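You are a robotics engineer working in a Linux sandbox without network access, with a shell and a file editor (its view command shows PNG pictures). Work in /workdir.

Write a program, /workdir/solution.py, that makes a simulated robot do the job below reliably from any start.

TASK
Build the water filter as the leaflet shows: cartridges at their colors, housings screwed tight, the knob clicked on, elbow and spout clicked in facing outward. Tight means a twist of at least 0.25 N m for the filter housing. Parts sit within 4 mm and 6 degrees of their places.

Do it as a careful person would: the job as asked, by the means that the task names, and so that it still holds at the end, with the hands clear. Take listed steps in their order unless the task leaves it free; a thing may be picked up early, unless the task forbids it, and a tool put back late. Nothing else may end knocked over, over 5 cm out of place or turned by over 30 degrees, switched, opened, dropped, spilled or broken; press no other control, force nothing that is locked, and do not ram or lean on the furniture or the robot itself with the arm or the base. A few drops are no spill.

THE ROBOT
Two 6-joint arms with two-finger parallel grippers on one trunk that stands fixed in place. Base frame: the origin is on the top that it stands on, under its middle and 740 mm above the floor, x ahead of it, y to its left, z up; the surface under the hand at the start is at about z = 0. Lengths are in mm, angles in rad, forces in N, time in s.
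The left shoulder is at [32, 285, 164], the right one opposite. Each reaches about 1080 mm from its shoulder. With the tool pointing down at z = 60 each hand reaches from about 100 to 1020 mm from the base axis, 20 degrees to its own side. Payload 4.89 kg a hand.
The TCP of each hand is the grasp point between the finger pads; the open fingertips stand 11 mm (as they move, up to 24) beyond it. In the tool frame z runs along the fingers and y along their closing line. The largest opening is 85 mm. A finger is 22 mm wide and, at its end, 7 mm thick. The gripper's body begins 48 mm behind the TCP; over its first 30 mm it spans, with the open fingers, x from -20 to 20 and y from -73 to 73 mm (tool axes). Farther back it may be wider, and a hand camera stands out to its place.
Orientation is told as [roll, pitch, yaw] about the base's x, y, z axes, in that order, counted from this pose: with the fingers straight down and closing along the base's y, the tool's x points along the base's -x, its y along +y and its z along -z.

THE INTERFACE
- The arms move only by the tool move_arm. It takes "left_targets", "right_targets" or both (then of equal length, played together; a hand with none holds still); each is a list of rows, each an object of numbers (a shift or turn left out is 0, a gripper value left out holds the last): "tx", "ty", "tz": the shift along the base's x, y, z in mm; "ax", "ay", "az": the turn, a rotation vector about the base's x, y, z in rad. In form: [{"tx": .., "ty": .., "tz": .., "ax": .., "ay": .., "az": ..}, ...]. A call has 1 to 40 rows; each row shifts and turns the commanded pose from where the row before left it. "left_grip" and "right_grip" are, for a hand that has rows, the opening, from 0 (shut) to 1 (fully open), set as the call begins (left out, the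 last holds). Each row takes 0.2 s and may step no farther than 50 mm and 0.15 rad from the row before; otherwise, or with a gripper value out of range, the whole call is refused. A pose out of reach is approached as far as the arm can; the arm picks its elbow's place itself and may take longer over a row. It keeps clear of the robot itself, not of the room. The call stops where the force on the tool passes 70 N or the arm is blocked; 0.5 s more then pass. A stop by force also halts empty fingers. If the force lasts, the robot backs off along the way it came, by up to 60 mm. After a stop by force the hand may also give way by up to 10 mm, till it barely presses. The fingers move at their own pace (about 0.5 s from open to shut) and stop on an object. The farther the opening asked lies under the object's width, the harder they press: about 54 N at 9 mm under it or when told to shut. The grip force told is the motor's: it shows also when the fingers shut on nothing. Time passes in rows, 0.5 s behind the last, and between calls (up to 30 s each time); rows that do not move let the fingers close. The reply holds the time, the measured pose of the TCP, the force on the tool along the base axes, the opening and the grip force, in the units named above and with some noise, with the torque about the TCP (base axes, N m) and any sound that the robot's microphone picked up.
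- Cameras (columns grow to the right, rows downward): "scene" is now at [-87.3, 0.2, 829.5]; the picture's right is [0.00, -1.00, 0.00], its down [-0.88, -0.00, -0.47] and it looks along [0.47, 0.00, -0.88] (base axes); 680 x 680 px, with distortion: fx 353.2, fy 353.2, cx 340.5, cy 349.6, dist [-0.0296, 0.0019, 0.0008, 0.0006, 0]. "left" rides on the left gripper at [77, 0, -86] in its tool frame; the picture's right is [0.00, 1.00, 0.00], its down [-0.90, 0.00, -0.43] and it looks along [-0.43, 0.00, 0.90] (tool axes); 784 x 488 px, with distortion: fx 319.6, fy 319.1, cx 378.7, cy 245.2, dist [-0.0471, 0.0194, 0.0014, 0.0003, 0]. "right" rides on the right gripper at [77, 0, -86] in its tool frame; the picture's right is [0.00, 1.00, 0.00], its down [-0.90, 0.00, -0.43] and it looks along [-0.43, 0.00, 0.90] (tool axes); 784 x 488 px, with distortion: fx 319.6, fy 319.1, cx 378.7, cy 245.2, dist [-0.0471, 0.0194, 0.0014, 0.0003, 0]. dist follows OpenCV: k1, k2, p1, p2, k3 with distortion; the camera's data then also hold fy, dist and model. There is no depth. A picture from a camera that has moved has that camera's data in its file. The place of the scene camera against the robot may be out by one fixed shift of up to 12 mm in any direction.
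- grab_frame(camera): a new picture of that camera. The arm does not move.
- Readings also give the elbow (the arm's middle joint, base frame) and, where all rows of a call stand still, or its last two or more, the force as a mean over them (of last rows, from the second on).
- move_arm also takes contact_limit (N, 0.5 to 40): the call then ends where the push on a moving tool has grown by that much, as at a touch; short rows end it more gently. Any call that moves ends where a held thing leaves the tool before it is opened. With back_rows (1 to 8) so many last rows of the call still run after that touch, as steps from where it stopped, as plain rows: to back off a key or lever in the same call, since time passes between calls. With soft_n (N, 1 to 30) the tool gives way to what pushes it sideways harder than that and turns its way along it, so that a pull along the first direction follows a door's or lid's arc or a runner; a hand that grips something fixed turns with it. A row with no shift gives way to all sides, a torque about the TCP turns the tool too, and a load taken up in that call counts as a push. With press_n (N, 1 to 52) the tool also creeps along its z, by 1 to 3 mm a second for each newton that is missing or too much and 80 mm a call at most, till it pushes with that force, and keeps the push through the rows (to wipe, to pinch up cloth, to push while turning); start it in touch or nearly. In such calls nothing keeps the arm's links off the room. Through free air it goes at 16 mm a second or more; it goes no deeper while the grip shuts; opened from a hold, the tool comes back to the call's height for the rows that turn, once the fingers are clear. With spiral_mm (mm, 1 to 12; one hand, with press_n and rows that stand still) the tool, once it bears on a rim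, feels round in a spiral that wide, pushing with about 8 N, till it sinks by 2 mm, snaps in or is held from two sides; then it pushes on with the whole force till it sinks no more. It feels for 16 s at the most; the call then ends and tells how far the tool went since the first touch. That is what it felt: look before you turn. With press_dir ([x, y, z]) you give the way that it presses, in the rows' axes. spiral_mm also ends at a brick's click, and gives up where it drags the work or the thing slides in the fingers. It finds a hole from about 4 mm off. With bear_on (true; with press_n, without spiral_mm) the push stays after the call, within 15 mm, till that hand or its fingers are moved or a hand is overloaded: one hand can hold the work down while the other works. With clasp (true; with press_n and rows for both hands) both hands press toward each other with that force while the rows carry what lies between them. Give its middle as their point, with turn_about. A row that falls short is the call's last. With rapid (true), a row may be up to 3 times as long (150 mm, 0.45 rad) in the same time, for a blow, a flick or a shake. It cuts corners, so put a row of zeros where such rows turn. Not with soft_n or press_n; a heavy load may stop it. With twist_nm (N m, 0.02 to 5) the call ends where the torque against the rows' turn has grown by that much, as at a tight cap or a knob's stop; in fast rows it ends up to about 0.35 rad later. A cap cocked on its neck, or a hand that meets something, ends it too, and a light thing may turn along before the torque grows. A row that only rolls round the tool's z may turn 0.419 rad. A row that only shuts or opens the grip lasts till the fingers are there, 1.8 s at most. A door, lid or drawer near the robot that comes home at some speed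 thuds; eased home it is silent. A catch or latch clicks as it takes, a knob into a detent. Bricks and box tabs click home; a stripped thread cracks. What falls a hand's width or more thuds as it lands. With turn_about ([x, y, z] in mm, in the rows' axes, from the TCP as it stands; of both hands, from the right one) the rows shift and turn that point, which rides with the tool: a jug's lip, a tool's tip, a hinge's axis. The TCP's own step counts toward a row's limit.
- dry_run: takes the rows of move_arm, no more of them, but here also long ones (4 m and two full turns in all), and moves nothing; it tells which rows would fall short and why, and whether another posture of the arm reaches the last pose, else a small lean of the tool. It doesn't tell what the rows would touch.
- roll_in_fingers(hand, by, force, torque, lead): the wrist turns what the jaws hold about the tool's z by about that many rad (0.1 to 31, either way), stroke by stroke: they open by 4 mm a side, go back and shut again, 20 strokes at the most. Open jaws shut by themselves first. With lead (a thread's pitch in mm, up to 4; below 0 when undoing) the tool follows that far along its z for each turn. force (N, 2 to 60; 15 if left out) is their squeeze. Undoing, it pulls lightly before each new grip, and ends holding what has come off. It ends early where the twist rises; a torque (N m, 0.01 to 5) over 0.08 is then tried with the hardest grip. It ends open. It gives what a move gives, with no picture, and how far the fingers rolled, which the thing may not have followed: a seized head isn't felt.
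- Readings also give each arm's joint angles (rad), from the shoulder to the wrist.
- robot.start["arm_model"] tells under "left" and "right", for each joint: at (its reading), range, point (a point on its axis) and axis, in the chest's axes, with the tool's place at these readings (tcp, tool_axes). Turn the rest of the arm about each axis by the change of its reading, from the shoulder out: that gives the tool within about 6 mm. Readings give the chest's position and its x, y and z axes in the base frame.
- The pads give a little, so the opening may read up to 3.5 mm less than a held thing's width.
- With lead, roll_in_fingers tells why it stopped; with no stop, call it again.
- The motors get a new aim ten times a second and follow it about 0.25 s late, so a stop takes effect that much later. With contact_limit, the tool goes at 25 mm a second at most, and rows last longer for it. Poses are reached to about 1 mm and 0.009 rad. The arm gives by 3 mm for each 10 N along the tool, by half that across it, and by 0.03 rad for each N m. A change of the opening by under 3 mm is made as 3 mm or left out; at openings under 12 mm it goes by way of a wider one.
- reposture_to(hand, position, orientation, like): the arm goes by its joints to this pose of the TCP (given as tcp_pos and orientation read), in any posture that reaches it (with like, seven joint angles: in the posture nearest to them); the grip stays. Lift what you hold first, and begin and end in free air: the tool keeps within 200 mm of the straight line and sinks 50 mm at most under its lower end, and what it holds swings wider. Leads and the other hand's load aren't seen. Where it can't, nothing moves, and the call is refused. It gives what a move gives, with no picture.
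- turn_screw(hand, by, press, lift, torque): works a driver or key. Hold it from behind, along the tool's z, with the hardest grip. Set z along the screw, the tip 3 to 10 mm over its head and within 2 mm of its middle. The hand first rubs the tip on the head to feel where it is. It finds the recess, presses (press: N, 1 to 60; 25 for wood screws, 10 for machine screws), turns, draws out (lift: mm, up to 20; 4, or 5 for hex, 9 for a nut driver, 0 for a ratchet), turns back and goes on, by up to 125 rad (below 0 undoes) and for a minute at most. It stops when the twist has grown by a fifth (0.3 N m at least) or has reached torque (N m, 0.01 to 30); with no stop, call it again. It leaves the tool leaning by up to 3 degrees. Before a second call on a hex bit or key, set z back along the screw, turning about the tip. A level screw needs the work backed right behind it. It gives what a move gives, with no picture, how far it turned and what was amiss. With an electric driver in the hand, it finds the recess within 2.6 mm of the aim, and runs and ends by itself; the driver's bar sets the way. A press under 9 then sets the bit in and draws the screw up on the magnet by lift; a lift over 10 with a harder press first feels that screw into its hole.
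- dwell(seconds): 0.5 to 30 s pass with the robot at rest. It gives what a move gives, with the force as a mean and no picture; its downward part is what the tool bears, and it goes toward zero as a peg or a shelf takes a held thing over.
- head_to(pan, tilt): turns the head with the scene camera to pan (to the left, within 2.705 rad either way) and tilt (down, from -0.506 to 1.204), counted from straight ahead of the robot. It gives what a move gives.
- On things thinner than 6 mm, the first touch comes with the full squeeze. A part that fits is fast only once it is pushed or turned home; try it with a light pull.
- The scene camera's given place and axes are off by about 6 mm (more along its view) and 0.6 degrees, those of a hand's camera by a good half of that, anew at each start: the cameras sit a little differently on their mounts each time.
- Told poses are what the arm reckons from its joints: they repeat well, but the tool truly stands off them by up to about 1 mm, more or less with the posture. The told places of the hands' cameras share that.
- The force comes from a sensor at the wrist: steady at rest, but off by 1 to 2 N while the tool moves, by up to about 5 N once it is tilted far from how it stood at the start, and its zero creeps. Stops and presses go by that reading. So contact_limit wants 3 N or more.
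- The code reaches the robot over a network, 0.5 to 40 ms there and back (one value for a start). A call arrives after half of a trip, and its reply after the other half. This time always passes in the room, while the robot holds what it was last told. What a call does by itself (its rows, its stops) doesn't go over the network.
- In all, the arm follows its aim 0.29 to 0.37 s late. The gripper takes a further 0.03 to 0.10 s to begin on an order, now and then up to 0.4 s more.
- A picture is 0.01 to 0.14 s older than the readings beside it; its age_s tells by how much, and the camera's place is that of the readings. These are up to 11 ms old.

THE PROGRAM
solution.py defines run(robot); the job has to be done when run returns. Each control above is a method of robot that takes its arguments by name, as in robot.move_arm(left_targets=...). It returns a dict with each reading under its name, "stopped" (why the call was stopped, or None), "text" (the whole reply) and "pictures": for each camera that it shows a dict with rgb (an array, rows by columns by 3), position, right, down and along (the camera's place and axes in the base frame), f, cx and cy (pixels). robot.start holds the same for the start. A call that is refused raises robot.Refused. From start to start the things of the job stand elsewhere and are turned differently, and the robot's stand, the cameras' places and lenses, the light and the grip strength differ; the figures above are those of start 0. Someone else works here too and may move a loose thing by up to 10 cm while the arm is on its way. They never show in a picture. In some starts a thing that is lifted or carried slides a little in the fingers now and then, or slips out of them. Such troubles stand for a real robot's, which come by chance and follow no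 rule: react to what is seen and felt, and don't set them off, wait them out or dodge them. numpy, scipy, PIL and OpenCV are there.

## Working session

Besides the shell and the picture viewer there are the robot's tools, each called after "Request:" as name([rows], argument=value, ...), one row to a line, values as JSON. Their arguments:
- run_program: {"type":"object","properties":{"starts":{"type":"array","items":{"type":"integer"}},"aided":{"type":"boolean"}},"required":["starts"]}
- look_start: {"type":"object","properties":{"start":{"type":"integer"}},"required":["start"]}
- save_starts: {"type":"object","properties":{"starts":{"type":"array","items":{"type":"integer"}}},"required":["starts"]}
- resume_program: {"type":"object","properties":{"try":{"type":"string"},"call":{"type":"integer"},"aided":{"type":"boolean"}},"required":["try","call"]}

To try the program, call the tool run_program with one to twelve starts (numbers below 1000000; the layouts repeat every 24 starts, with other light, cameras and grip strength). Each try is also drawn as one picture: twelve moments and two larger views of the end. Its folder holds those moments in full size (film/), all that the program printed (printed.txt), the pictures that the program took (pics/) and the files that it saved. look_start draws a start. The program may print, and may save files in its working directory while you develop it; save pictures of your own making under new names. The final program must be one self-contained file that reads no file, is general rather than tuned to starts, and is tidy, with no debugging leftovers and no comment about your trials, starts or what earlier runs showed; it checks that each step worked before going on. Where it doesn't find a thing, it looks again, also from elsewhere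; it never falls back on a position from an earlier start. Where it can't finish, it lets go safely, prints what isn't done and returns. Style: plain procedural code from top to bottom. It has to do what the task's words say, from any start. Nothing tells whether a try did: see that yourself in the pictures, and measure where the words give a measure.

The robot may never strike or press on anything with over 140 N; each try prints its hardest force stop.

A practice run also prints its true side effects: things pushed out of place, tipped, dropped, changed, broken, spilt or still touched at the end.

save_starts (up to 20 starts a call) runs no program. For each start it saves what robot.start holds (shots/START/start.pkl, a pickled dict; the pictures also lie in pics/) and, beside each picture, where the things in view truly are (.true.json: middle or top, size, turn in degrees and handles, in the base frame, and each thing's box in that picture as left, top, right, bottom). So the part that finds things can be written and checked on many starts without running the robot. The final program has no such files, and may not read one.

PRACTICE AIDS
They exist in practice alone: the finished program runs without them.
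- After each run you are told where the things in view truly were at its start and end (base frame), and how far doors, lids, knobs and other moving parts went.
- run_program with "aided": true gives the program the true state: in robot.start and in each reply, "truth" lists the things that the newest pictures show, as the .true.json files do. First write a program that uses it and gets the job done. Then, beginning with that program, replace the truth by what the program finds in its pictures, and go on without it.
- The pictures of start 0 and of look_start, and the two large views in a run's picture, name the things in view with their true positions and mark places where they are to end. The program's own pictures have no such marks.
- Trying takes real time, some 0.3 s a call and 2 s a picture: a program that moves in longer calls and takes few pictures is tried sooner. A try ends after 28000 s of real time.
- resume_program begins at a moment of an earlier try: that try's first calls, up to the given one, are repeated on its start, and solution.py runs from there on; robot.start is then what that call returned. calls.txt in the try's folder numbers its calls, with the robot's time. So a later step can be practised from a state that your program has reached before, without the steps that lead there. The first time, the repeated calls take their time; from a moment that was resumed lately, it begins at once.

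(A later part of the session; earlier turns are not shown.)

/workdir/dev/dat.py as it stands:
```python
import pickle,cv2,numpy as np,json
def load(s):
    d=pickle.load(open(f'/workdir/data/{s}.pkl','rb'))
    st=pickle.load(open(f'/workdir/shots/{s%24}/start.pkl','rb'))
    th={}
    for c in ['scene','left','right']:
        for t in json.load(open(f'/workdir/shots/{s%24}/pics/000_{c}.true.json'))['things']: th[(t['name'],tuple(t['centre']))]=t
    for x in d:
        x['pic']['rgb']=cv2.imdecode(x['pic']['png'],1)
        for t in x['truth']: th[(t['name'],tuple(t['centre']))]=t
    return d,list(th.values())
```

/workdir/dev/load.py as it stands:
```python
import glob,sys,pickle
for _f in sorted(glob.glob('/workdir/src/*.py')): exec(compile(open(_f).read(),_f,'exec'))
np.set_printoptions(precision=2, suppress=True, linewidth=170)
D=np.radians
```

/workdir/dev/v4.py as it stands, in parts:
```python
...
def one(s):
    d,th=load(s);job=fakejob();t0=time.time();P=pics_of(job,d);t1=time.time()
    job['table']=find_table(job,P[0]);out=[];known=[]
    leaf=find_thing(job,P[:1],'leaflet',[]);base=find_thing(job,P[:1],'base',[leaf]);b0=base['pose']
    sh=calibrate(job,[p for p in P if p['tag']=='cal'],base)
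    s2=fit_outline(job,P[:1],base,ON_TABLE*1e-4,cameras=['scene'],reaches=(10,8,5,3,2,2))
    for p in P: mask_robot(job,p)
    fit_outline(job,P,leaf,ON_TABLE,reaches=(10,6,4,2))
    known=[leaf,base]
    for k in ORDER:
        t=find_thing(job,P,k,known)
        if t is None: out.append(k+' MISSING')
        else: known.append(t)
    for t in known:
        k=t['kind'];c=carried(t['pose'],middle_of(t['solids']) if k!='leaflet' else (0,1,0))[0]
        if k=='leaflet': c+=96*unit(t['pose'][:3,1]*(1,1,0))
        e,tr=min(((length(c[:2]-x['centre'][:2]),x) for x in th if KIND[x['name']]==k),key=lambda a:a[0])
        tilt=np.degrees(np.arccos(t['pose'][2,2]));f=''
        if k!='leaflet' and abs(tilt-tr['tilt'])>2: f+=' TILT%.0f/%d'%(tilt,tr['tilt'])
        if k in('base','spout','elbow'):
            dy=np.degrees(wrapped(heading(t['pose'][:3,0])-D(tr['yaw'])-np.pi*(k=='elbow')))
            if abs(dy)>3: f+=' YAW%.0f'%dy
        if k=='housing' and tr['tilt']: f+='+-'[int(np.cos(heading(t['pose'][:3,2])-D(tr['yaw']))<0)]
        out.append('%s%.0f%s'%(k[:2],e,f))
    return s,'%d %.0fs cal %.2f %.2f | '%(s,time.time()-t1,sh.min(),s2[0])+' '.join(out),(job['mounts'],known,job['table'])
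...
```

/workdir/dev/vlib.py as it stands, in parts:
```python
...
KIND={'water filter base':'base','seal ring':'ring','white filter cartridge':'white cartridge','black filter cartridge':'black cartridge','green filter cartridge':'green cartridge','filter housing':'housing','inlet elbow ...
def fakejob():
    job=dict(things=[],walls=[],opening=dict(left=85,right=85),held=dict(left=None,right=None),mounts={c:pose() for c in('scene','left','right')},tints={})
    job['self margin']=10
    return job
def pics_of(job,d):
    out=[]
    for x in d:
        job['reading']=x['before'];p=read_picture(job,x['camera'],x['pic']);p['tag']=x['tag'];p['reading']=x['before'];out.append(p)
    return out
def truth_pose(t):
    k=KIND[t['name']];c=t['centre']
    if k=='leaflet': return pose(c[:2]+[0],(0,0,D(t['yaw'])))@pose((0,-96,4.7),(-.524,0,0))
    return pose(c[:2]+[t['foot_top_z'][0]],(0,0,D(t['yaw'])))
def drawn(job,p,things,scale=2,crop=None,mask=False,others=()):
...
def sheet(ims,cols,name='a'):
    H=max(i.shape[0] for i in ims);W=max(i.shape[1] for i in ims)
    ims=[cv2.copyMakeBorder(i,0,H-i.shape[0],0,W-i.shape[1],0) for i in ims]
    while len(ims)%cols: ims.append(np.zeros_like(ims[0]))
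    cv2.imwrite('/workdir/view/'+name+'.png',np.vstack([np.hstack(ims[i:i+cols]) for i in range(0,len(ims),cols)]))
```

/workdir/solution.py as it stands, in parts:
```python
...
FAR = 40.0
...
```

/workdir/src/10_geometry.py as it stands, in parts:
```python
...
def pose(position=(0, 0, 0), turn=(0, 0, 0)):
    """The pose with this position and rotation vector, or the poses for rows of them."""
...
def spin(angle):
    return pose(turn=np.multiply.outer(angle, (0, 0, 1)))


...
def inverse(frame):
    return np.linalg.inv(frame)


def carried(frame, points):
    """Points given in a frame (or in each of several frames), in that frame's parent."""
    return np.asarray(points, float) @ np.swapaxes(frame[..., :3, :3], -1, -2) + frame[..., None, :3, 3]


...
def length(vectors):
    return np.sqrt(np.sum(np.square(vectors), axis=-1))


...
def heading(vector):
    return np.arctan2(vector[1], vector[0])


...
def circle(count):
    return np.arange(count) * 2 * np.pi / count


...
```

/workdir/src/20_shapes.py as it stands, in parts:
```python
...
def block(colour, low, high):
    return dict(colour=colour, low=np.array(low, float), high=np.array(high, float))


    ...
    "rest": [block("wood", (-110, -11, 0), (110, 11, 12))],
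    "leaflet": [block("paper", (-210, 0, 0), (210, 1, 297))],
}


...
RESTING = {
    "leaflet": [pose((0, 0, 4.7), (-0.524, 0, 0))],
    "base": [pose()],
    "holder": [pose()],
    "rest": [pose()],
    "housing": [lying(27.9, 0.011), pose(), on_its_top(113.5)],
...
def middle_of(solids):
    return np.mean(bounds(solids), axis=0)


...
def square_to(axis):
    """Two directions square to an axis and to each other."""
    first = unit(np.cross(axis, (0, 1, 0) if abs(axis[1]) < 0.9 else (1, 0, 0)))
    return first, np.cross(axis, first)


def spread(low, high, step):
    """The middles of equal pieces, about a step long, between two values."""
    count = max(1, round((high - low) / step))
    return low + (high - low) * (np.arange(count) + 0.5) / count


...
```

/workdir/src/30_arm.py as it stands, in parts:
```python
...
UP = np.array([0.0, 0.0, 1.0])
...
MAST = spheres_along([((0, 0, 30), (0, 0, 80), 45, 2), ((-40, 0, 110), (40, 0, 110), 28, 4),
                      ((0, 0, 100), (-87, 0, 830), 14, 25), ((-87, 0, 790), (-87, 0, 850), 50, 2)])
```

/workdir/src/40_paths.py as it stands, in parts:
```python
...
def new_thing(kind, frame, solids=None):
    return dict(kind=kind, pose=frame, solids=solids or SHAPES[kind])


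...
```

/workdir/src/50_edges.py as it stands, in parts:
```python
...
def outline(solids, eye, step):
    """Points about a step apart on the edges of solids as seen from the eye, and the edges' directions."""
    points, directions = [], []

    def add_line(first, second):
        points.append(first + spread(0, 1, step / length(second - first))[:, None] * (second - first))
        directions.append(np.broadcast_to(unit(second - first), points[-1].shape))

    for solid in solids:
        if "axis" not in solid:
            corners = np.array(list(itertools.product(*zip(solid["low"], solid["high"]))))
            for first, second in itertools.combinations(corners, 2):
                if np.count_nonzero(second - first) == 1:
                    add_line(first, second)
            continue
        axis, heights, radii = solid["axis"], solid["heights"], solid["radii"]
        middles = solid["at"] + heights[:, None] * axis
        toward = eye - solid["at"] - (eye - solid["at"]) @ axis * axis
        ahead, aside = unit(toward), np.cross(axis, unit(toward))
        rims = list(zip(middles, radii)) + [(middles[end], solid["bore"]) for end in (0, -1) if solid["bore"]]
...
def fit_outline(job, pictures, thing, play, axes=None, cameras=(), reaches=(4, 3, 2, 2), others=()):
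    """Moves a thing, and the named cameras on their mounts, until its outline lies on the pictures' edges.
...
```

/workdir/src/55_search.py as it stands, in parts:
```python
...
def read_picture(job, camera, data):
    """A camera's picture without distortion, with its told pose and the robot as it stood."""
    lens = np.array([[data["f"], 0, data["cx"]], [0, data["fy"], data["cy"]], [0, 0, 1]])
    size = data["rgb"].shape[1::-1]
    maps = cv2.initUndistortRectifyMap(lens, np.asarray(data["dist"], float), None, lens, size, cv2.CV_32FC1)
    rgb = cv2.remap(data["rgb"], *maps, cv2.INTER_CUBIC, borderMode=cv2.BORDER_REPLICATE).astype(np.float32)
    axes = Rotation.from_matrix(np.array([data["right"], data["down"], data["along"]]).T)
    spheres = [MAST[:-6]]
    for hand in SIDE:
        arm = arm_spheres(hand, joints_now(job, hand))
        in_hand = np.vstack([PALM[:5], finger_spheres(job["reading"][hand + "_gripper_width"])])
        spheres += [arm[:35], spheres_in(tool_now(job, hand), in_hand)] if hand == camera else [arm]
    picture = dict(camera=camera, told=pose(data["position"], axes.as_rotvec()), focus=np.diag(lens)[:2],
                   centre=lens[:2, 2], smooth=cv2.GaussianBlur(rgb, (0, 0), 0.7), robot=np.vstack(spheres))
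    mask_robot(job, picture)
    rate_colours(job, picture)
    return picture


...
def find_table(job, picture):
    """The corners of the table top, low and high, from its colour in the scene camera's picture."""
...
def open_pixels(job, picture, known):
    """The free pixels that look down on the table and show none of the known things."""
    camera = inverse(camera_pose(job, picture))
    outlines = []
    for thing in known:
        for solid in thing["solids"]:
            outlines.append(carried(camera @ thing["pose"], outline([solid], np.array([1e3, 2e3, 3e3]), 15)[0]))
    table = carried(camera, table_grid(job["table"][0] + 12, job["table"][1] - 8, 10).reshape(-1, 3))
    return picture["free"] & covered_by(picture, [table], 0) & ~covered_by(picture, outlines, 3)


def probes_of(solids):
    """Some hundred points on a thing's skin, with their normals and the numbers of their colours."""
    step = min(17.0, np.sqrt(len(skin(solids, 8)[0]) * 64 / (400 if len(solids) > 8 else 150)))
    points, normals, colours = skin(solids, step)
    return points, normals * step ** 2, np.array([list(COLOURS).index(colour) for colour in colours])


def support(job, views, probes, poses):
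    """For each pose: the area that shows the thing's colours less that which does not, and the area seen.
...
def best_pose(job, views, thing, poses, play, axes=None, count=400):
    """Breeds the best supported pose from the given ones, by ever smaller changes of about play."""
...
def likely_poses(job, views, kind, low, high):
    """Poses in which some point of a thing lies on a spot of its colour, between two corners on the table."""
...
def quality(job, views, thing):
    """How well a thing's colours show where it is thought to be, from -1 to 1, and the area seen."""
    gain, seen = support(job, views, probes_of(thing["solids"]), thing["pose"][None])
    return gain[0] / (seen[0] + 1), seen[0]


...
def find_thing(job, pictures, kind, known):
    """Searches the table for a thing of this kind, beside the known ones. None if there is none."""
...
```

```bash
cd /workdir && cat > dev/v9.py <<'E'
exec(open('/workdir/dev/vlib.py').read())
R=pickle.load(open('/workdir/data/found.pkl','rb'))
ims=[]
for a in sys.argv[1:]:
    s,k=a.split(':');s=int(s)
    d,th=load(s);job=fakejob();job['mounts']=R[s][0];job['table']=R[s][2];P=pics_of(job,d);K=R[s][1]
    t=[x for x in K if x['kind'].startswith(k)][0]
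    V=[(p,open_pixels(job,p,[x for x in K if x is not t])) for p in P]
    g=[support(job,[v],probes_of(t['solids']),t['pose'][None]) for v in V]
    print(s,t['pose'][:3,3],job['table'],[(int(a[0]),int(b[0])) for a,b in g])
    i=int(np.argmax([a[0] for a,b in g]));p=dict(P[i]);p['free']=np.ones_like(p['free'])
    im=drawn(job,p,[t],1);im[~V[i][1]]=im[~V[i][1]]//2+np.uint8([50,0,50])
    ims.append(cv2.resize(im,None,fx=.75,fy=.75,interpolation=cv2.INTER_AREA))
sheet(ims,3)
E
OMP_NUM_THREADS=1 python3 dev/v9.py 1:sp 2:sp 3:sp 5:bl 11:sp 14:sp 16:sp 20:sp 21:le
```

```text
1 [695.66 104.75  14.7 ] (array([   0., -665.]), array([745., 545.])) [(0, 0), (0, 0), (0, 0), (0, 0), (0, 0), (0, 0), (0, 0), (0, 0), (0, 0), (2036, 2202), (1167, 1344), (0, 0), (0, 0), (0, 0), (0, 0)]
2 [289.38 698.53  14.7 ] (array([   0., -500.]), array([750., 725.])) [(533, 620), (0, 0), (0, 0), (0, 0), (0, 0), (0, 0), (0, 0), (0, 0), (461, 542), (1076, 1431), (0, 0), (0, 0), (0, 0), (0, 0), (0, 0)]
3 [555.37 163.99  14.69] (array([   0., -605.]), array([735., 605.])) [(0, 0), (0, 0), (0, 0), (0, 0), (0, 0), (0, 0), (0, 0), (0, 0), (0, 0), (2341, 2684), (0, 0), (0, 0), (0, 0), (0, 0), (0, 0)]
5 [50.    7.57 18.6 ] (array([   0., -510.]), array([725., 685.])) [(0, 0), (0, 0), (0, 0), (0, 0), (68, 204), (0, 0), (87, 342), (84, 107), (0, 0), (0, 0), (0, 0), (91, 134), (83, 213), (0, 0), (102, 176)]
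11 [ 494.37 -126.99   14.7 ] (array([   0., -515.]), array([745., 710.])) [(0, 0), (0, 0), (2767, 2930), (686, 835), (0, 0), (0, 0), (0, 0), (0, 0), (0, 0), (0, 0), (0, 0), (0, 0), (0, 0), (0, 0), (0, 0)]
14 [ 521.26 -328.73   14.7 ] (array([   0., -555.]), array([745., 655.])) [(249, 777), (452, 3305), (467, 3114), (483, 2610), (0, 0), (0, 0), (374, 789), (581, 1215), (0, 0), (0, 0), (0, 0), (379, 1027), (605, 1049), (0, 0), (0, 0)]
16 [519.04 107.64  14.71] (array([   0., -705.]), array([755., 530.])) [(1, 2), (0, 0), (0, 0), (0, 0), (0, 0), (0, 0), (84, 94), (0, 0), (0, 0), (2348, 2540), (1316, 1527), (0, 0), (48, 56), (0, 0), (0, 0)]
20 [ 556.57 -113.53   14.7 ] (array([   0., -505.]), array([750., 725.])) [(0, 0), (0, 0), (2407, 2574), (954, 1230), (0, 0), (52, 58), (0, 0), (0, 0), (0, 0), (0, 0), (0, 0), (0, 0), (0, 0), (82, 92), (0, 0)]
21 [ 578.26 -100.29    4.72] (array([   0., -710.]), array([770., 505.])) [(12812, 13990), (0, 0), (17617, 19238), (21238, 24476), (0, 0), (17063, 18971), (13039, 15423), (4235, 4825), (0, 0), (356, 585), (12613, 15173), (0, 0), (18680, 20914), (8087, 10263), (22300, 26202)]
```

View /workdir/view/a.png

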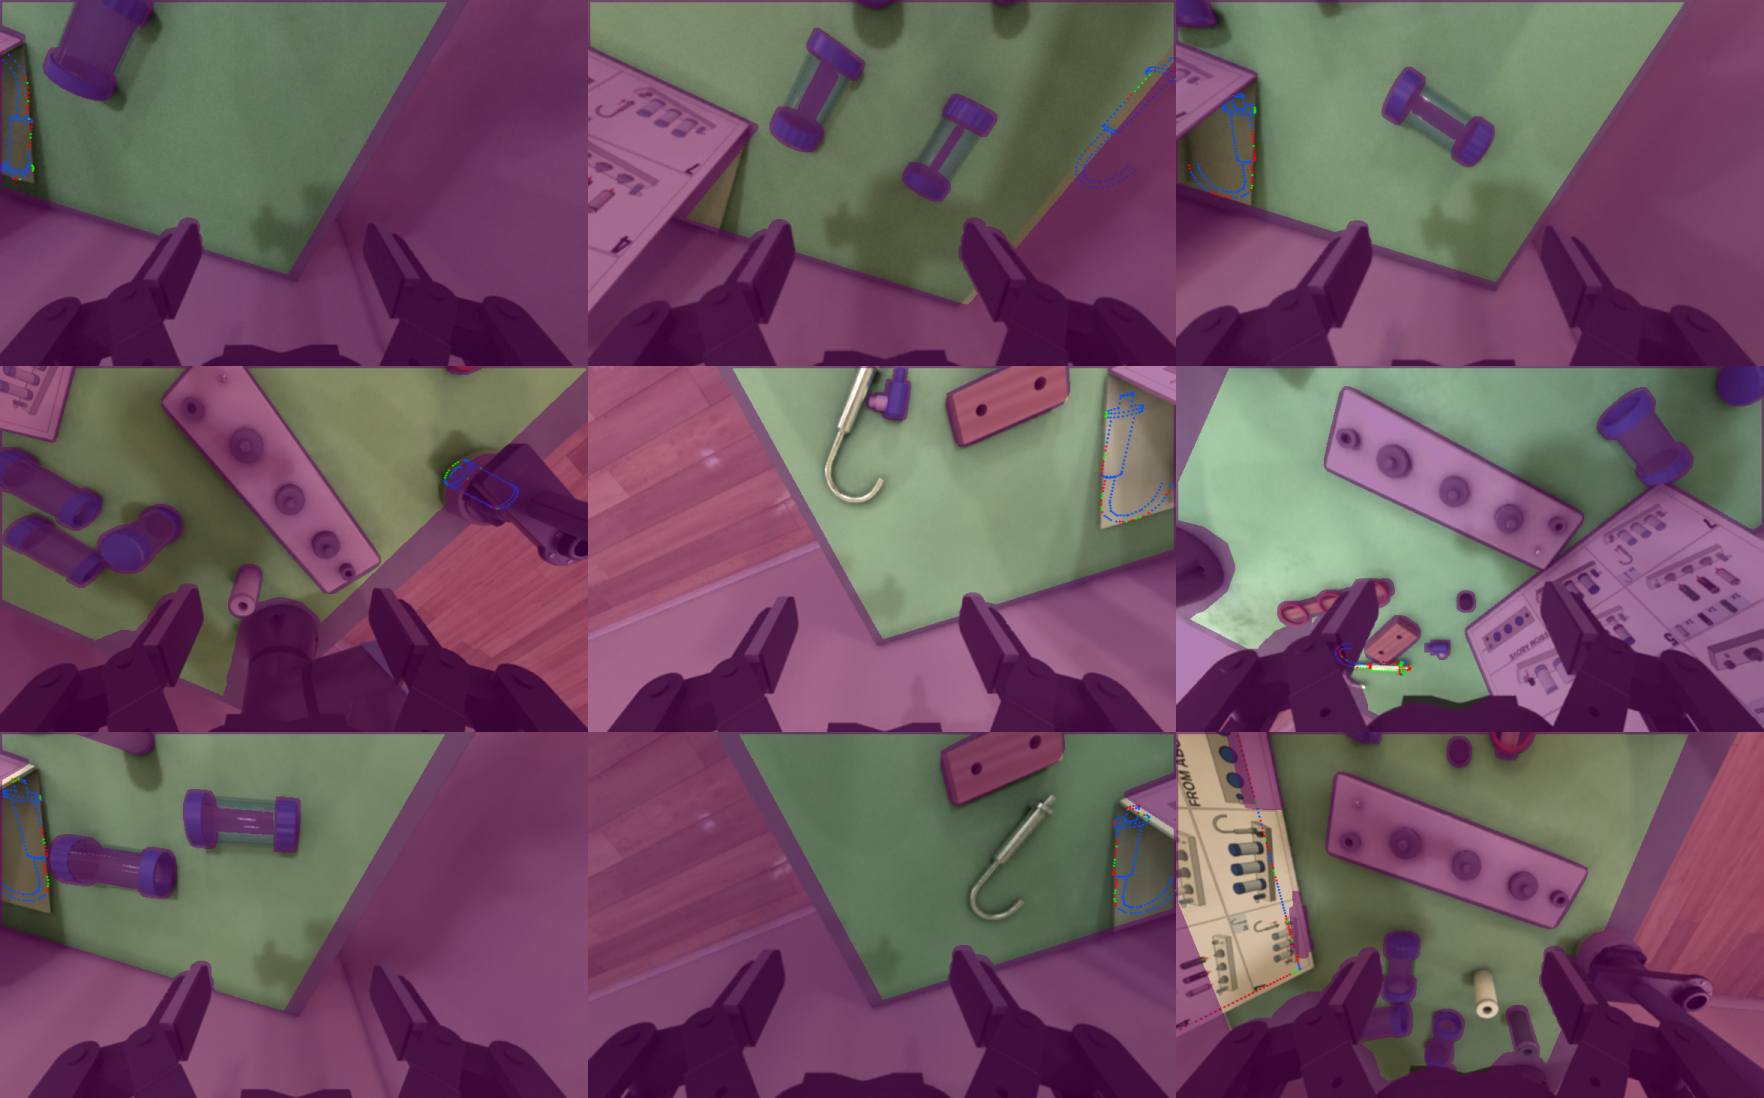

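```bash
cd /workdir && python3 - <<'E'
p='src/55_search.py';s=open(p).read()
s=s.replace("""outline([solid], np.array([1e3, 2e3, 3e3]), 15)[0]))""","""outline([dict(solid, rims=True)], FAR * UP, 15)[0]))""")
s=s.replace("""job["table"][0] + 12, job["table"][1] - 8, 10)""","""job["table"][0] + 20, job["table"][1] - 15, 10)""")
s=s.replace("spheres = [MAST[:-6]]","spheres = [MAST[:-6], [(0, 0, 10, 68)]]")
open(p,'w').write(s)
p='src/20_shapes.py';s=open(p).read()
s=s.replace("""    "leaflet": [block("paper", (-210, 0, 0), (210, 1, 297))],
""","""    "leaflet": [block("paper", (-210, 0, 0), (210, 1, 297))],
    "prop": [block("paper", (-210, 0, 0), (210, 195, 4)), block("paper", (-150, 100, 0), (150, 195, 170))],
""")
open(p,'w').write(s)
p='dev/v4.py';s=open(p).read()
s=s.replace("""    fit_outline(job,P,leaf,ON_TABLE,reaches=(10,6,4,2))
    known=[leaf,base]
""","""    job['table']=find_table(job,P[0]);leaf=find_thing(job,P,'leaflet',[base])
    known=[leaf,base,new_thing('prop',leaf['pose']@inverse(RESTING['leaflet'][0]))]
""").replace("    for t in known:\n","    for t in known[:2]+known[3:]:\n")
open(p,'w').write(s)
E
OMP_NUM_THREADS=1 python3 dev/v4.py
```

```text
0 36s cal 0.66 0.71 | le0 ba0 ho0 re1 ho1+ ho1+ ho1+ wh1 bl1 gr1 ri1 ri1 ri1 sp572 TILT0/95 YAW20 el1 kn0
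1 35s cal 0.56 0.64 | le1 ba1 ho1 re4 ho2+ ho2+ ho2- wh2 bl1 gr1 ri1 ri1 ri1 sp1 el2 kn1
2 35s cal 0.56 0.70 | le1 ba0 ho0 re0 ho1+ ho1+ ho1+ wh0 bl1 gr1 ri1 ri1 ri1 sp842 YAW-108 el1 kn699 TILT90/0
3 35s cal 0.64 0.75 | le0 ba0 ho1 re3 ho0- ho0- ho0- wh0 bl1 gr1 ri1 ri1 ri1 sp479 TILT0/95 YAW84 el0 kn1
4 36s cal 0.62 0.73 | le0 ba1 ho0 re1 ho0+ ho0+ ho0+ wh1 bl1 gr1 ri1 ri1 ri1 sp1 el1 kn703 TILT90/0
5 36s cal 0.63 0.64 | le2 ba1 ho2 re2 ho1 ho1 ho1 wh2 bl2 gr1 ri2 ri2 ri2 sp770 YAW166 el2 kn2
6 39s cal 0.56 0.74 | le1 ba1 ho1 re5 ho0+ ho0+ ho0+ wh1 bl1 gr1 ri0 ri0 ri0 sp2 el602 TILT180/90 YAW100 kn1
7 40s cal 0.58 0.75 | le2 ba1 ho1 re1 ho0+ ho2+ ho0+ wh1 bl1 gr2 ri1 ri1 ri1 sp708 TILT0/95 YAW154 el531 YAW149 kn2
8 39s cal 0.64 0.67 | le2 ba0 ho1 re2 ho1+ ho1+ ho1+ wh1 bl1 gr1 ri1 ri1 ri1 sp2 el491 YAW-139 kn1
9 39s cal 0.22 0.63 | le1 ba1 ho1 re4 ho1+ ho1+ ho1+ wh1 bl0 gr5 ri3 ri3 ri3 sp0 el2 kn2
10 38s cal 0.57 0.69 | le1 ba1 ho1 re1 ho1 ho1 ho1 wh1 bl1 gr1 ri0 ri0 ri0 sp1 el643 YAW-142 kn0
11 37s cal 0.57 0.70 | le0 ba1 ho1 re4 ho1 ho1 ho1 wh1 bl1 gr1 ri1 ri1 ri1 sp754 TILT0/95 YAW-120 el764 YAW-149 kn744 TILT90/0
12 37s cal 0.65 0.70 | le3 ba1 ho2 re5 ho3+ ho3+ ho1+ wh3 bl4 gr4 ri3 ri3 ri3 sp810 YAW125 el489 kn3
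13 35s cal 0.63 0.72 | le1 ba0 ho0 re1 ho1+ ho0+ ho1+ wh1 bl1 gr1 ri1 ri1 ri1 sp625 TILT0/95 YAW9 el1 kn0
14 37s cal 0.52 0.74 | le1 ba1 ho1 re2 ho1+ ho1+ ho1+ wh1 bl1 gr2 ri1 ri1 ri1 sp669 TILT0/95 YAW-161 el630 YAW127 kn1
15 36s cal 0.61 0.72 | le1 ba1 ho1 re7 ho1+ ho1+ ho1+ wh1 bl1 gr1 ri1 ri1 ri1 sp3 el1 kn0
16 37s cal 0.62 0.74 | le1 ba1 ho1 re1 ho1+ ho1+ ho1+ wh0 bl0 gr0 ri1 ri1 ri1 sp652 TILT0/95 YAW144 el1 kn1
17 39s cal 0.59 0.73 | le2 ba0 ho1 re4 ho1+ ho1+ ho1+ wh1 bl0 gr1 ri2 ri2 ri2 sp682 TILT0/95 YAW-44 el547 YAW137 kn828 TILT90/0
18 40s cal 0.68 0.65 | le1 ba1 ho2 re5 ho0+ ho0+ ho0+ wh0 bl1 gr1 ri1 ri1 ri1 sp751 YAW-30 el2 kn1
19 40s cal 0.67 0.69 | le1 ba1 ho2 re7 ho1+ ho1+ ho1+ wh1 bl1 gr1 ri2 ri2 ri2 sp1 el2 kn2
20 37s cal 0.59 0.58 | le1 ba0 ho1 re2 ho0+ ho0+ ho0+ wh1 bl1 gr1 ri1 ri1 ri1 sp56 YAW-178 el524 YAW-78 kn1
21 37s cal 0.54 0.74 | le2 ba0 ho2 re6 ho1+ ho1+ ho1+ wh2 bl1 gr3 ri2 ri2 ri2 sp2 el2 kn2
22 35s cal 0.59 0.75 | black cartridge MISSING le3 ba1 ho2 re2 ho2- ho4+ ho2+ wh2 gr2 ri3 ri3 ri3 sp57 YAW-180 el534 YAW-77 kn3
23 35s cal 0.51 0.67 | le2 ba1 ho1 re5 ho1+ ho1- ho1- wh2 bl1 gr2 ri1 ri1 ri1 sp0 el1 kn0
```

```bash
cd /workdir && python3 - <<'E'
p='src/55_search.py';s=open(p).read()
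s=s.replace("""    outlines = []
    for thing in known:
        for solid in thing["solids"]:
            outlines.append(carried(camera @ thing["pose"], outline([dict(solid, rims=True)], FAR * UP, 15)[0]))
""","""    outlines = [carried(camera @ thing["pose"], corners_of(solid)) for thing in known for solid in thing["solids"]]
""")
open(p,'w').write(s)
p='src/50_edges.py';s=open(p).read()
s=s.replace("""            corners = np.array(list(itertools.product(*zip(solid["low"], solid["high"]))))
            for first, second in itertools.combinations(corners, 2):""","""            for first, second in itertools.combinations(corners_of(solid), 2):""")
open(p,'w').write(s)
p='src/20_shapes.py';s=open(p).read()
s=s.replace('''def spread(low''','''def corners_of(solid):
    """Points whose hull is the solid."""
    if "axis" not in solid:
        return np.array(list(itertools.product(*zip(solid["low"], solid["high"]))))
    around = np.c_[np.cos(circle(14)), np.sin(circle(14))] @ square_to(solid["axis"])
    return np.vstack([solid["at"] + height * solid["axis"] + radius * around
                      for height, radius in zip(solid["heights"], solid["radii"])])


def spread(low''')
open(p,'w').write(s)
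p='dev/v4.py';s=open(p).read()
s=s.replace("        tilt=np","        th.remove(tr);tilt=np")
open(p,'w').write(s)
E
OMP_NUM_THREADS=1 python3 dev/v4.py
```

```text
0 34s cal 0.66 0.71 | le0 ba0 ho0 re1 ho1+ ho2- ho1+ wh1 bl1 gr1 ri1 ri1 ri0 sp1 el1 kn0
1 34s cal 0.56 0.64 | le1 ba1 ho1 re4 ho2+ ho2+ ho1 wh2 bl1 gr1 ri1 ri1 ri1 sp51 TILT72/95 YAW-5 el2 kn1
2 35s cal 0.56 0.71 | le2 ba0 ho0 re0 ho1+ ho0+ ho1 wh0 bl1 gr1 ri1 ri1 ri0 sp1 el1 kn1
3 33s cal 0.64 0.75 | le0 ba0 ho1 re2 ho0- ho0+ ho0+ wh0 bl0 gr1 ri1 ri1 ri1 sp0 el0 kn1
4 36s cal 0.62 0.73 | le0 ba1 ho0 re1 ho0+ ho1+ ho1+ wh1 bl1 gr1 ri1 ri1 ri1 sp1 el1 kn0
5 36s cal 0.63 0.64 | le2 ba1 ho2 re2 ho1 ho2+ ho2+ wh2 bl2 gr1 ri2 ri2 ri5 sp1 el2 kn2
6 36s cal 0.56 0.74 | le1 ba1 ho1 re5 ho0+ ho1+ ho1+ wh1 bl1 gr1 ri0 ri1 ri1 sp2 el1 kn1
7 34s cal 0.58 0.75 | le2 ba1 ho1 re5 ho0+ ho2+ ho1+ wh1 bl1 gr2 ri1 ri1 ri1 sp1 el2 kn2
8 37s cal 0.64 0.67 | le2 ba0 ho1 re2 ho1+ ho2- ho2+ wh1 bl1 gr1 ri1 ri2 ri1 sp2 el1 kn1
9 35s cal 0.22 0.63 | le1 ba1 ho1 re4 ho1+ ho1+ ho2 wh1 bl0 gr5 ri3 ri4 ri4 sp0 el2 kn2
10 36s cal 0.57 0.69 | le1 ba1 ho1 re1 ho1 ho1 ho1+ wh1 bl1 gr1 ri0 ri1 ri1 sp1 el0 kn0
11 35s cal 0.57 0.70 | le0 ba1 ho1 re4 ho1 ho1+ ho1 wh1 bl1 gr1 ri1 ri1 ri1 sp1 el1 kn1
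12 36s cal 0.65 0.70 | le3 ba1 ho1 re5 ho3+ ho1+ ho2 wh3 bl4 gr2 ri3 ri5 ri5 sp2 el2 kn3
13 36s cal 0.63 0.72 | le1 ba0 ho0 re1 ho1+ ho0+ ho2+ wh1 bl1 gr1 ri1 ri1 ri2 sp3 el1 kn0
14 37s cal 0.52 0.74 | le1 ba1 ho1 re2 ho1+ ho2+ ho1 wh1 bl1 gr2 ri1 ri1 ri2 sp1 el2 kn1
15 38s cal 0.61 0.72 | le1 ba1 ho1 re7 ho1+ ho1+ ho1+ wh1 bl1 gr1 ri1 ri1 ri0 sp2 el1 kn0
16 36s cal 0.62 0.74 | le1 ba1 ho1 re1 ho1+ ho0+ ho1+ wh0 bl0 gr1 ri1 ri1 ri1 sp2 el1 kn1
17 35s cal 0.59 0.73 | le8 ba0 ho1 re4 ho1+ ho1+ ho1 wh1 bl0 gr1 ri2 ri1 ri2 sp2 el1 kn2
18 34s cal 0.68 0.65 | spout MISSING le1 ba1 ho2 re5 ho0+ ho1+ ho1 wh1 bl1 gr1 ri1 ri1 ri1 el2 kn1
19 34s cal 0.67 0.69 | le1 ba1 ho2 re7 ho1+ ho1+ ho1+ wh0 bl1 gr1 ri2 ri2 ri3 sp1 el2 kn2
20 36s cal 0.59 0.58 | le1 ba0 ho1 re7 ho0+ ho1+ ho1+ wh1 bl1 gr1 ri1 ri2 ri2 sp1 el0 kn1
21 37s cal 0.54 0.74 | le2 ba0 ho2 re6 ho1+ ho0+ ho1+ wh2 bl1 gr3 ri2 ri2 ri3 sp2 el2 kn2
22 36s cal 0.59 0.75 | black cartridge MISSING le3 ba1 ho2 re4 ho2- ho4+ ho2+ wh2 gr2 ri0 ri1 ri3 sp57 YAW-180 el3 kn3
23 35s cal 0.51 0.67 | le2 ba1 ho1 re5 ho1+ ho1+ ho2+ wh2 bl1 gr2 ri1 ri1 ri1 sp0 el2 kn0
```

```bash
cd /workdir && cat > dev/v10.py <<'E'
exec(open('/workdir/dev/vlib.py').read())
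R=pickle.load(open('/workdir/data/found.pkl','rb'))
ims=[]
for a in sys.argv[1:]:
    s,k,n=a.split(':');s=int(s)
    d,th=load(s);job=fakejob();job['mounts']=R[s][0];job['table']=R[s][2];P=pics_of(job,d);K=R[s][1]
    t=[x for x in K if x['kind'].startswith(k)]
    if t: t=t[int(n)]
    else:
        tr=[x for x in th if KIND[x['name']].startswith(k)][0];t=new_thing(KIND[tr['name']],truth_pose(tr));print(tr)
        if k=='sp': t['pose']=t['pose']@pose((-28,0,0))
    V=[(p,open_pixels(job,p,[x for x in K if x is not t])) for p in P]
    g=[support(job,[v],probes_of(t['solids']),t['pose'][None]) for v in V]
    print(s,t['pose'][:3,3],[(int(a[0]),int(b[0])) for a,b in g])
    for i in np.argsort([-b[0] for a,b in g])[:5]:
        p=dict(P[i]);p['free']=np.ones_like(p['free'])
        ims.append(drawn(job,p,[t],2,(300,260)))
sheet(ims,5)
E
OMP_NUM_THREADS=1 python3 dev/v10.py 0:hou:1 3:hou:0 8:hou:1 1:sp:0 18:sp:0 22:bl:0 22:sp:0
```

```text
0 [217.32 399.34  27.9 ] [(1258, 2407), (0, 0), (0, 0), (0, 0), (596, 756), (1584, 1921), (0, 0), (0, 0), (4548, 6389), (0, 0), (2630, 3504), (0, 0), (0, 0), (48, 84), (2341, 3519)]
3 [497.17 116.83  27.95] [(1283, 2008), (0, 0), (0, 0), (4598, 6847), (4736, 7337), (2991, 4735), (4058, 6696), (1218, 1422), (0, 0), (328, 701), (4225, 6413), (143, 171), (3742, 5914), (2920, 5169), (3306, 5343)]
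8 [448.86 424.88  27.91] [(1142, 1937), (0, 0), (0, 0), (0, 0), (2130, 3949), (2371, 4106), (0, 0), (0, 0), (5299, 6702), (5154, 6593), (3937, 6568), (0, 0), (0, 0), (336, 1900), (487, 1548)]
1 [ 493.55 -523.14  -10.36] [(179, 384), (11, 2002), (418, 2006), (369, 1184), (0, 0), (0, 0), (61, 86), (221, 734), (0, 0), (0, 0), (0, 0), (255, 701), (232, 543), (0, 0), (0, 0)]
{'name': 'filter spout', 'centre': [487.0, -435.0, 89.0], 'size': [84.0, 28.0, 161.0], 'yaw': -97.0, 'tilt': 0, 'foot_top_z': [8.0, 169.0]}
18 [ 490.41 -407.21    8.  ] [(42, 391), (-224, 605), (378, 977), (-218, 892), (0, 0), (0, 0), (0, 0), (0, 0), (0, 0), (0, 0), (0, 0), (0, 0), (-37, 170), (0, 0), (0, 0)]
{'name': 'black filter cartridge', 'centre': [226.0, 435.0, 45.0], 'size': [37.0, 37.0, 90.0], 'yaw': -51.0, 'tilt': 0, 'foot_top_z': [0.0, 90.0]}
22 [226. 435.   0.] [(531, 1199), (0, 0), (0, 0), (0, 0), (0, 0), (322, 845), (0, 0), (0, 0), (1213, 2534), (0, 0), (0, 0), (0, 0), (0, 0), (223, 260), (89, 100)]
22 [ 566.69 -449.05   14.7 ] [(351, 682), (0, 413), (717, 1874), (431, 1002), (0, 0), (0, 0), (0, 0), (600, 1425), (0, 0), (0, 0), (0, 0), (115, 486), (504, 1098), (0, 0), (0, 0)]
```

View /workdir/view/a.png

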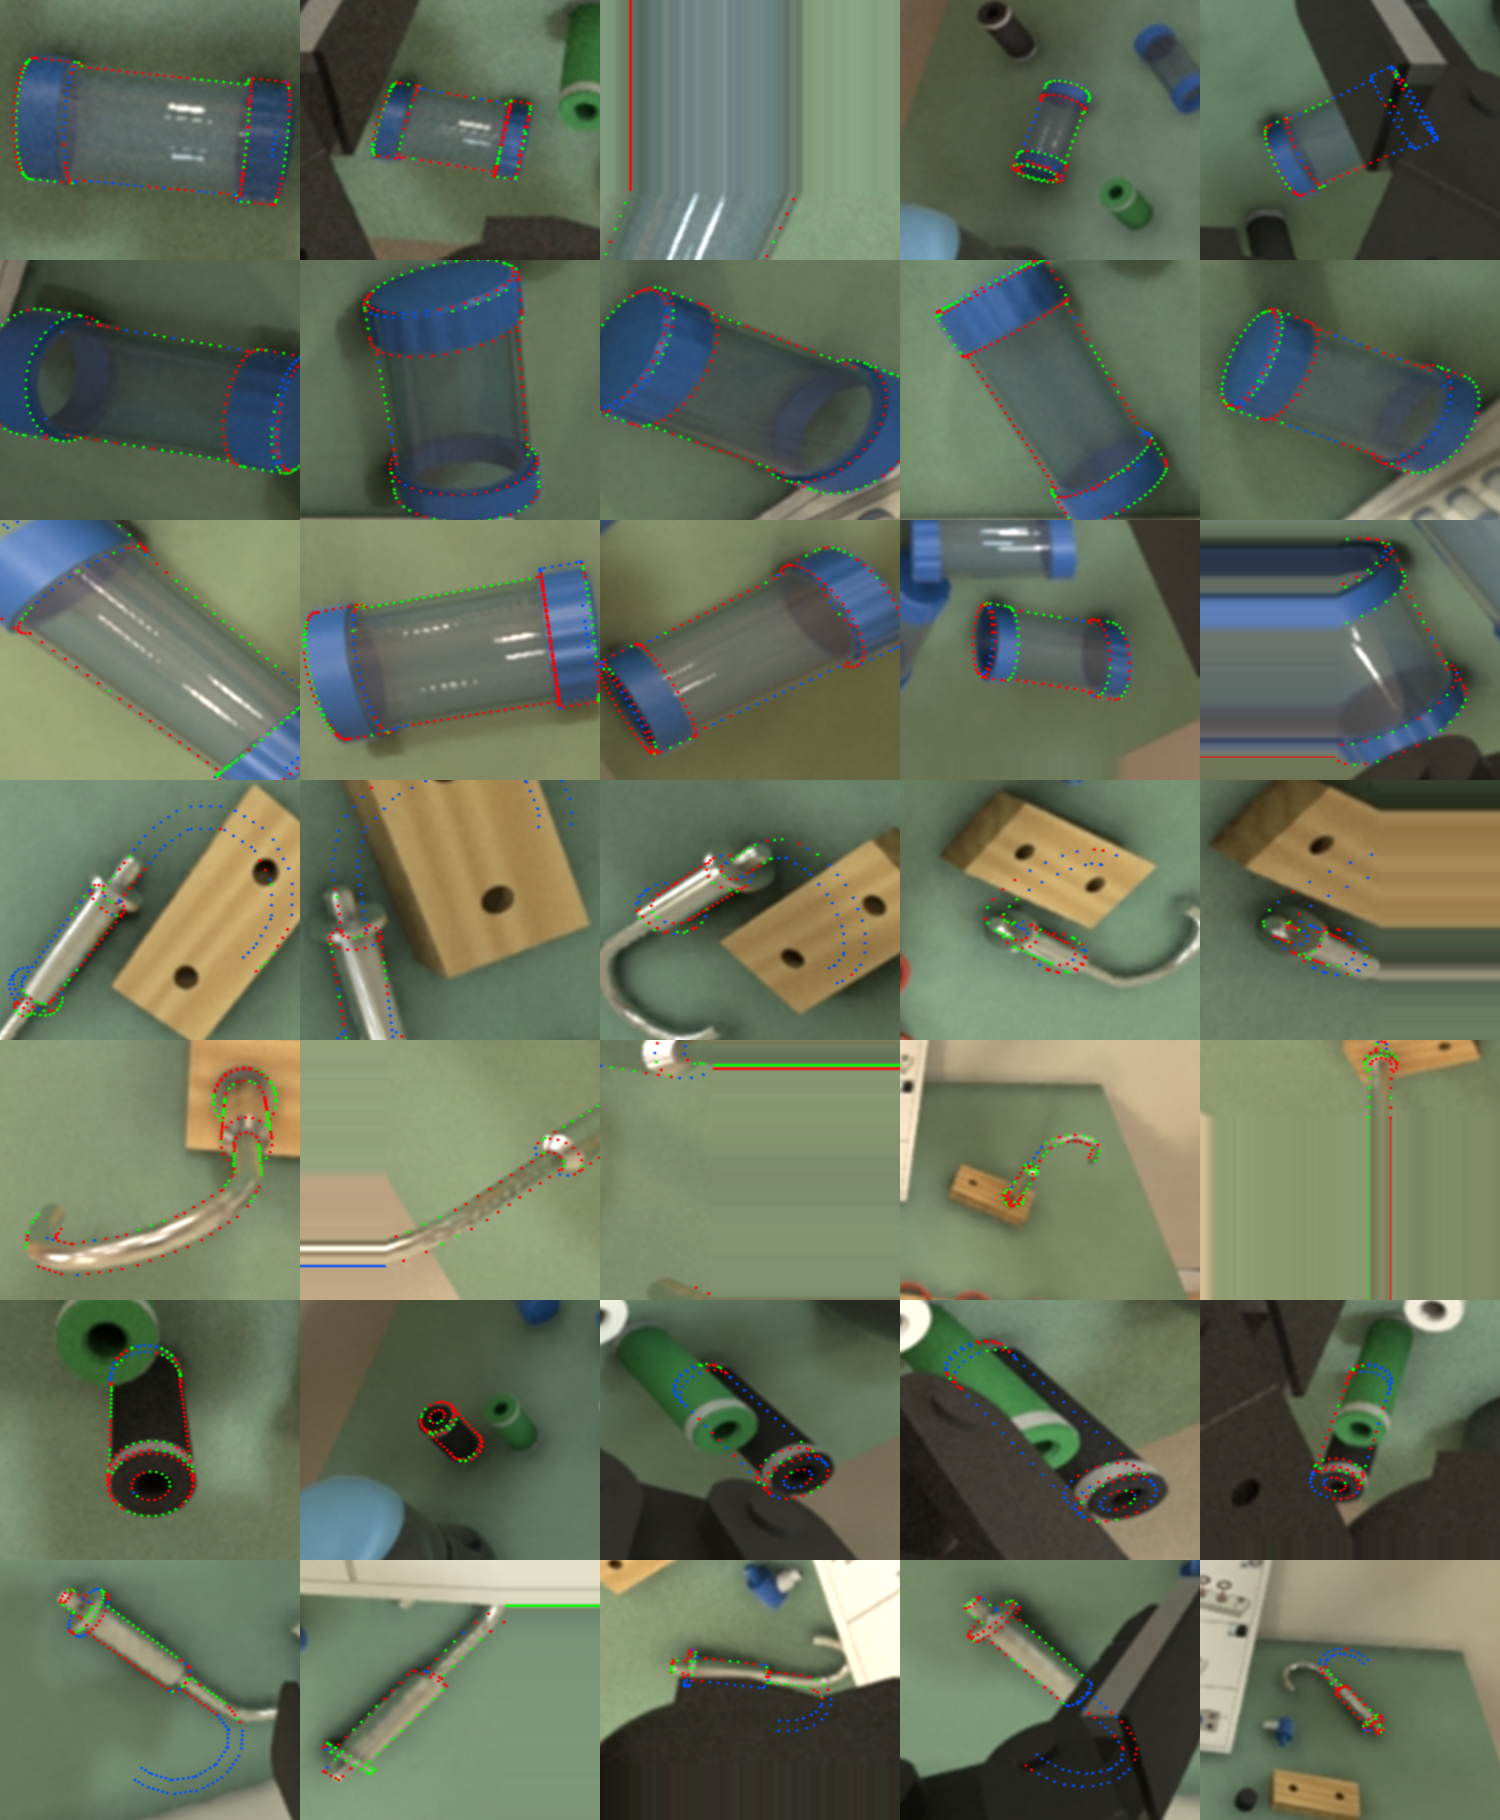

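```bash
cd /workdir && cat > dev/v11.py <<'E'
exec(open('/workdir/dev/vlib.py').read())
R=pickle.load(open('/workdir/data/found.pkl','rb'))
def one(s):
    d,th=load(s);job=fakejob();job['mounts']=R[s][0];job['table']=R[s][2];P=pics_of(job,d);K=R[s][1];out=[]
    for t in K:
        if t['kind']!='housing' or abs(t['pose'][2,2])>.5: continue
        c=carried(t['pose'],middle_of(t['solids']))[0]
        tr=min(th,key=lambda x:length(c[:2]-x['centre'][:2]))
        V=[(p,open_pixels(job,p,[x for x in K if x is not t])) for p in P]
        V=sorted(V,key=lambda v:-quality(job,[v],t)[1])[:5];r=[]
        for f in 0,np.pi:
            u=new_thing('housing',pose(c)@spin(f+np.pi*(np.cos(heading(t['pose'][:3,2])-D(tr['yaw']))<0))@pose(-c)@t['pose'])
            fit_outline(job,[v[0] for v in V],u,ON_TABLE,others=[x for x in K if x is not t])
            r.append([quality(job,V,u)[0]]+[fit_outline(job,[v[0]],dict(u),ON_TABLE,reaches=(3,2),others=[x for x in K if x is not t])[0] for v in V])
        r=np.array(r);out.append('%d q%+.2f e%+.2f %s'%(s,r[0,0]-r[1,0],(r[0,1:]-r[1,1:]).mean(),r[0,1:]-r[1,1:]))
    return '\n'.join(out)
if __name__=='__main__':
    import multiprocessing as mp
    with mp.Pool(2) as pool: print('\n'.join(pool.map(one,[0,1,3,4,6,7,8,12,14,19,20,22,23])))
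E
OMP_NUM_THREADS=1 python3 dev/v11.py
```

```text
0 q+0.06 e+0.23 [0.28 0.21 0.28 0.29 0.1 ]
0 q-0.08 e+0.10 [0.06 0.1  0.23 0.13 0.01]
0 q-0.01 e+0.13 [ 0.29  0.08  0.29  0.08 -0.07]
1 q-0.03 e+0.10 [ 0.23 -0.04  0.05  0.16  0.12]
1 q+0.04 e+0.24 [0.23 0.22 0.2  0.28 0.26]
3 q-0.12 e-0.15 [-0.22 -0.17 -0.22 -0.07 -0.06]
3 q+0.04 e+0.13 [0.18 0.11 0.14 0.1  0.15]
3 q+0.10 e+0.21 [0.3  0.15 0.15 0.22 0.21]
4 q-0.02 e+0.17 [0.17 0.12 0.23 0.15 0.19]
4 q+0.09 e+0.17 [0.3  0.22 0.13 0.13 0.06]
4 q-0.00 e+0.12 [ 0.21  0.19  0.23 -0.07  0.05]
6 q+0.01 e+0.19 [0.16 0.17 0.24 0.13 0.24]
6 q-0.02 e-0.03 [-0.05  0.06 -0.12 -0.08  0.03]
6 q-0.10 e+0.13 [0.2  0.17 0.06 0.2  0.01]
7 q-0.05 e+0.19 [0.24 0.07 0.24 0.21 0.18]
7 q+0.05 e+0.13 [-0.01  0.1   0.19  0.37 -0.  ]
7 q+0.05 e+0.07 [ 0.21  0.17 -0.08  0.17 -0.12]
8 q-0.00 e+0.11 [0.17 0.03 0.12 0.22 0.03]
8 q-0.05 e+0.13 [0.05 0.07 0.29 0.16 0.07]
8 q+0.11 e+0.07 [ 0.13  0.04  0.05  0.16 -0.02]
12 q-0.02 e+0.23 [0.22 0.22 0.26 0.25 0.22]
12 q+0.04 e+0.08 [ 0.29 -0.07 -0.01  0.07  0.12]
14 q-0.05 e+0.23 [0.24 0.27 0.3  0.2  0.16]
14 q+0.14 e+0.17 [0.11 0.19 0.17 0.19 0.2 ]
19 q-0.04 e+0.05 [ 0.18 -0.16  0.05 -0.07  0.22]
19 q-0.02 e+0.11 [ 0.16  0.15  0.03  0.28 -0.06]
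19 q+0.06 e+0.18 [0.34 0.22 0.24 0.02 0.1 ]
20 q-0.02 e+0.21 [0.28 0.14 0.21 0.13 0.27]
20 q-0.04 e+0.18 [-0.01  0.31  0.34  0.06  0.21]
20 q-0.03 e+0.17 [0.16 0.1  0.32 0.09 0.19]
22 q-0.10 e+0.15 [0.18 0.2  0.16 0.1  0.12]
22 q+0.20 e+0.18 [0.16 0.21 0.14 0.18 0.24]
22 q+0.13 e+0.12 [0.09 0.14 0.16 0.08 0.11]
23 q-0.07 e+0.16 [0.07 0.29 0.15 0.16 0.15]
23 q-0.01 e+0.27 [0.26 0.31 0.31 0.27 0.18]
23 q+0.01 e+0.16 [0.24 0.26 0.13 0.05 0.09]
```

```bash
cd /workdir && cat > dev/v12.py <<'E'
exec(open('/workdir/dev/vlib.py').read())
R=pickle.load(open('/workdir/data/found.pkl','rb'))
s=22
d,th=load(s);job=fakejob();job['mounts']=R[s][0];job['table']=R[s][2];P=pics_of(job,d);K=R[s][1]
known=K[:9];print([k['kind'] for k in known])
V=[(p,open_pixels(job,p,known)) for p in P]
L=likely_poses(job,V,'black cartridge',*job['table'])
print(L[:200:8,:2,3].round().tolist())
t=new_thing('black cartridge',pose());t['pose']=best_pose(job,V,t,L,np.array([8,8,0,0,0,.15]));print(t['pose'],quality(job,V,t))
t['pose']=pose((226,435,0));print(quality(job,V,t))
s=18
d,th=load(s);job=fakejob();job['mounts']=R[s][0];job['table']=R[s][2];P=pics_of(job,d);K=R[s][1]
h=[k for k in K if k['kind']=='holder'][0]
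t=new_thing('spout',pose((490.4,-407.2,8),(0,0,D(-97))));print(fit_outline(job,P,t,ON_TABLE),inverse(h['pose'])@t['pose'])
ims=[]
for p in P[:4]:
    g=np.log(p['smooth'][...,1]+6);b=np.sqrt(np.maximum(cv2.blur(g*g,(5,5))-cv2.blur(g,(5,5))**2,0));m=np.median(b[p['table']]);print(m)
    ims.append(cv2.resize(np.hstack([np.clip(p['smooth'][...,::-1]*1.3,0,255).astype(np.uint8),cv2.cvtColor(np.uint8(255*np.clip((b-2*m-.02)/.06,0,1)),8)]),None,fx=.6,fy=.6))
sheet(ims,2)
E
OMP_NUM_THREADS=1 python3 dev/v12.py
```

```text
['leaflet', 'base', 'prop', 'holder', 'rest', 'housing', 'housing', 'housing', 'white cartridge']
[[452.0, -252.0], [437.0, -267.0], [387.0, -240.0], [341.0, -257.0], [155.0, 472.0], [195.0, 422.0], [232.0, 430.0], [188.0, 440.0], [449.0, -254.0], [224.0, 414.0], [236.0, 533.0], [128.0, 441.0], [222.0, 476.0], [169.0, 526.0], [217.0, 490.0], [149.0, 472.0], [166.0, 454.0], [167.0, 408.0], [183.0, 418.0], [185.0, 453.0], [143.0, 407.0], [227.0, 514.0], [200.0, 444.0], [179.0, 446.0], [22.0, -491.0]]
[[  0.87   0.49   0.   222.84]
 [ -0.49   0.87   0.   439.02]
 [  0.     0.     1.     0.  ]
 [  0.     0.     0.     1.  ]] (np.float64(0.12378898255468558), np.float64(10019.614513397217))
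(np.float64(-0.022141827856130353), np.float64(10171.572509765625))
[0.41 0.36 0.48 0.56 0.   0.   0.   0.   0.   0.   0.   0.   0.4  0.   0.  ] [[ 0.94 -0.35 -0.   29.43]
 [ 0.35  0.94  0.    0.25]
 [ 0.   -0.    1.    8.01]
 [ 0.    0.    0.    1.  ]]
0.009264485
0.007933632
0.0074372785
0.007933632
```

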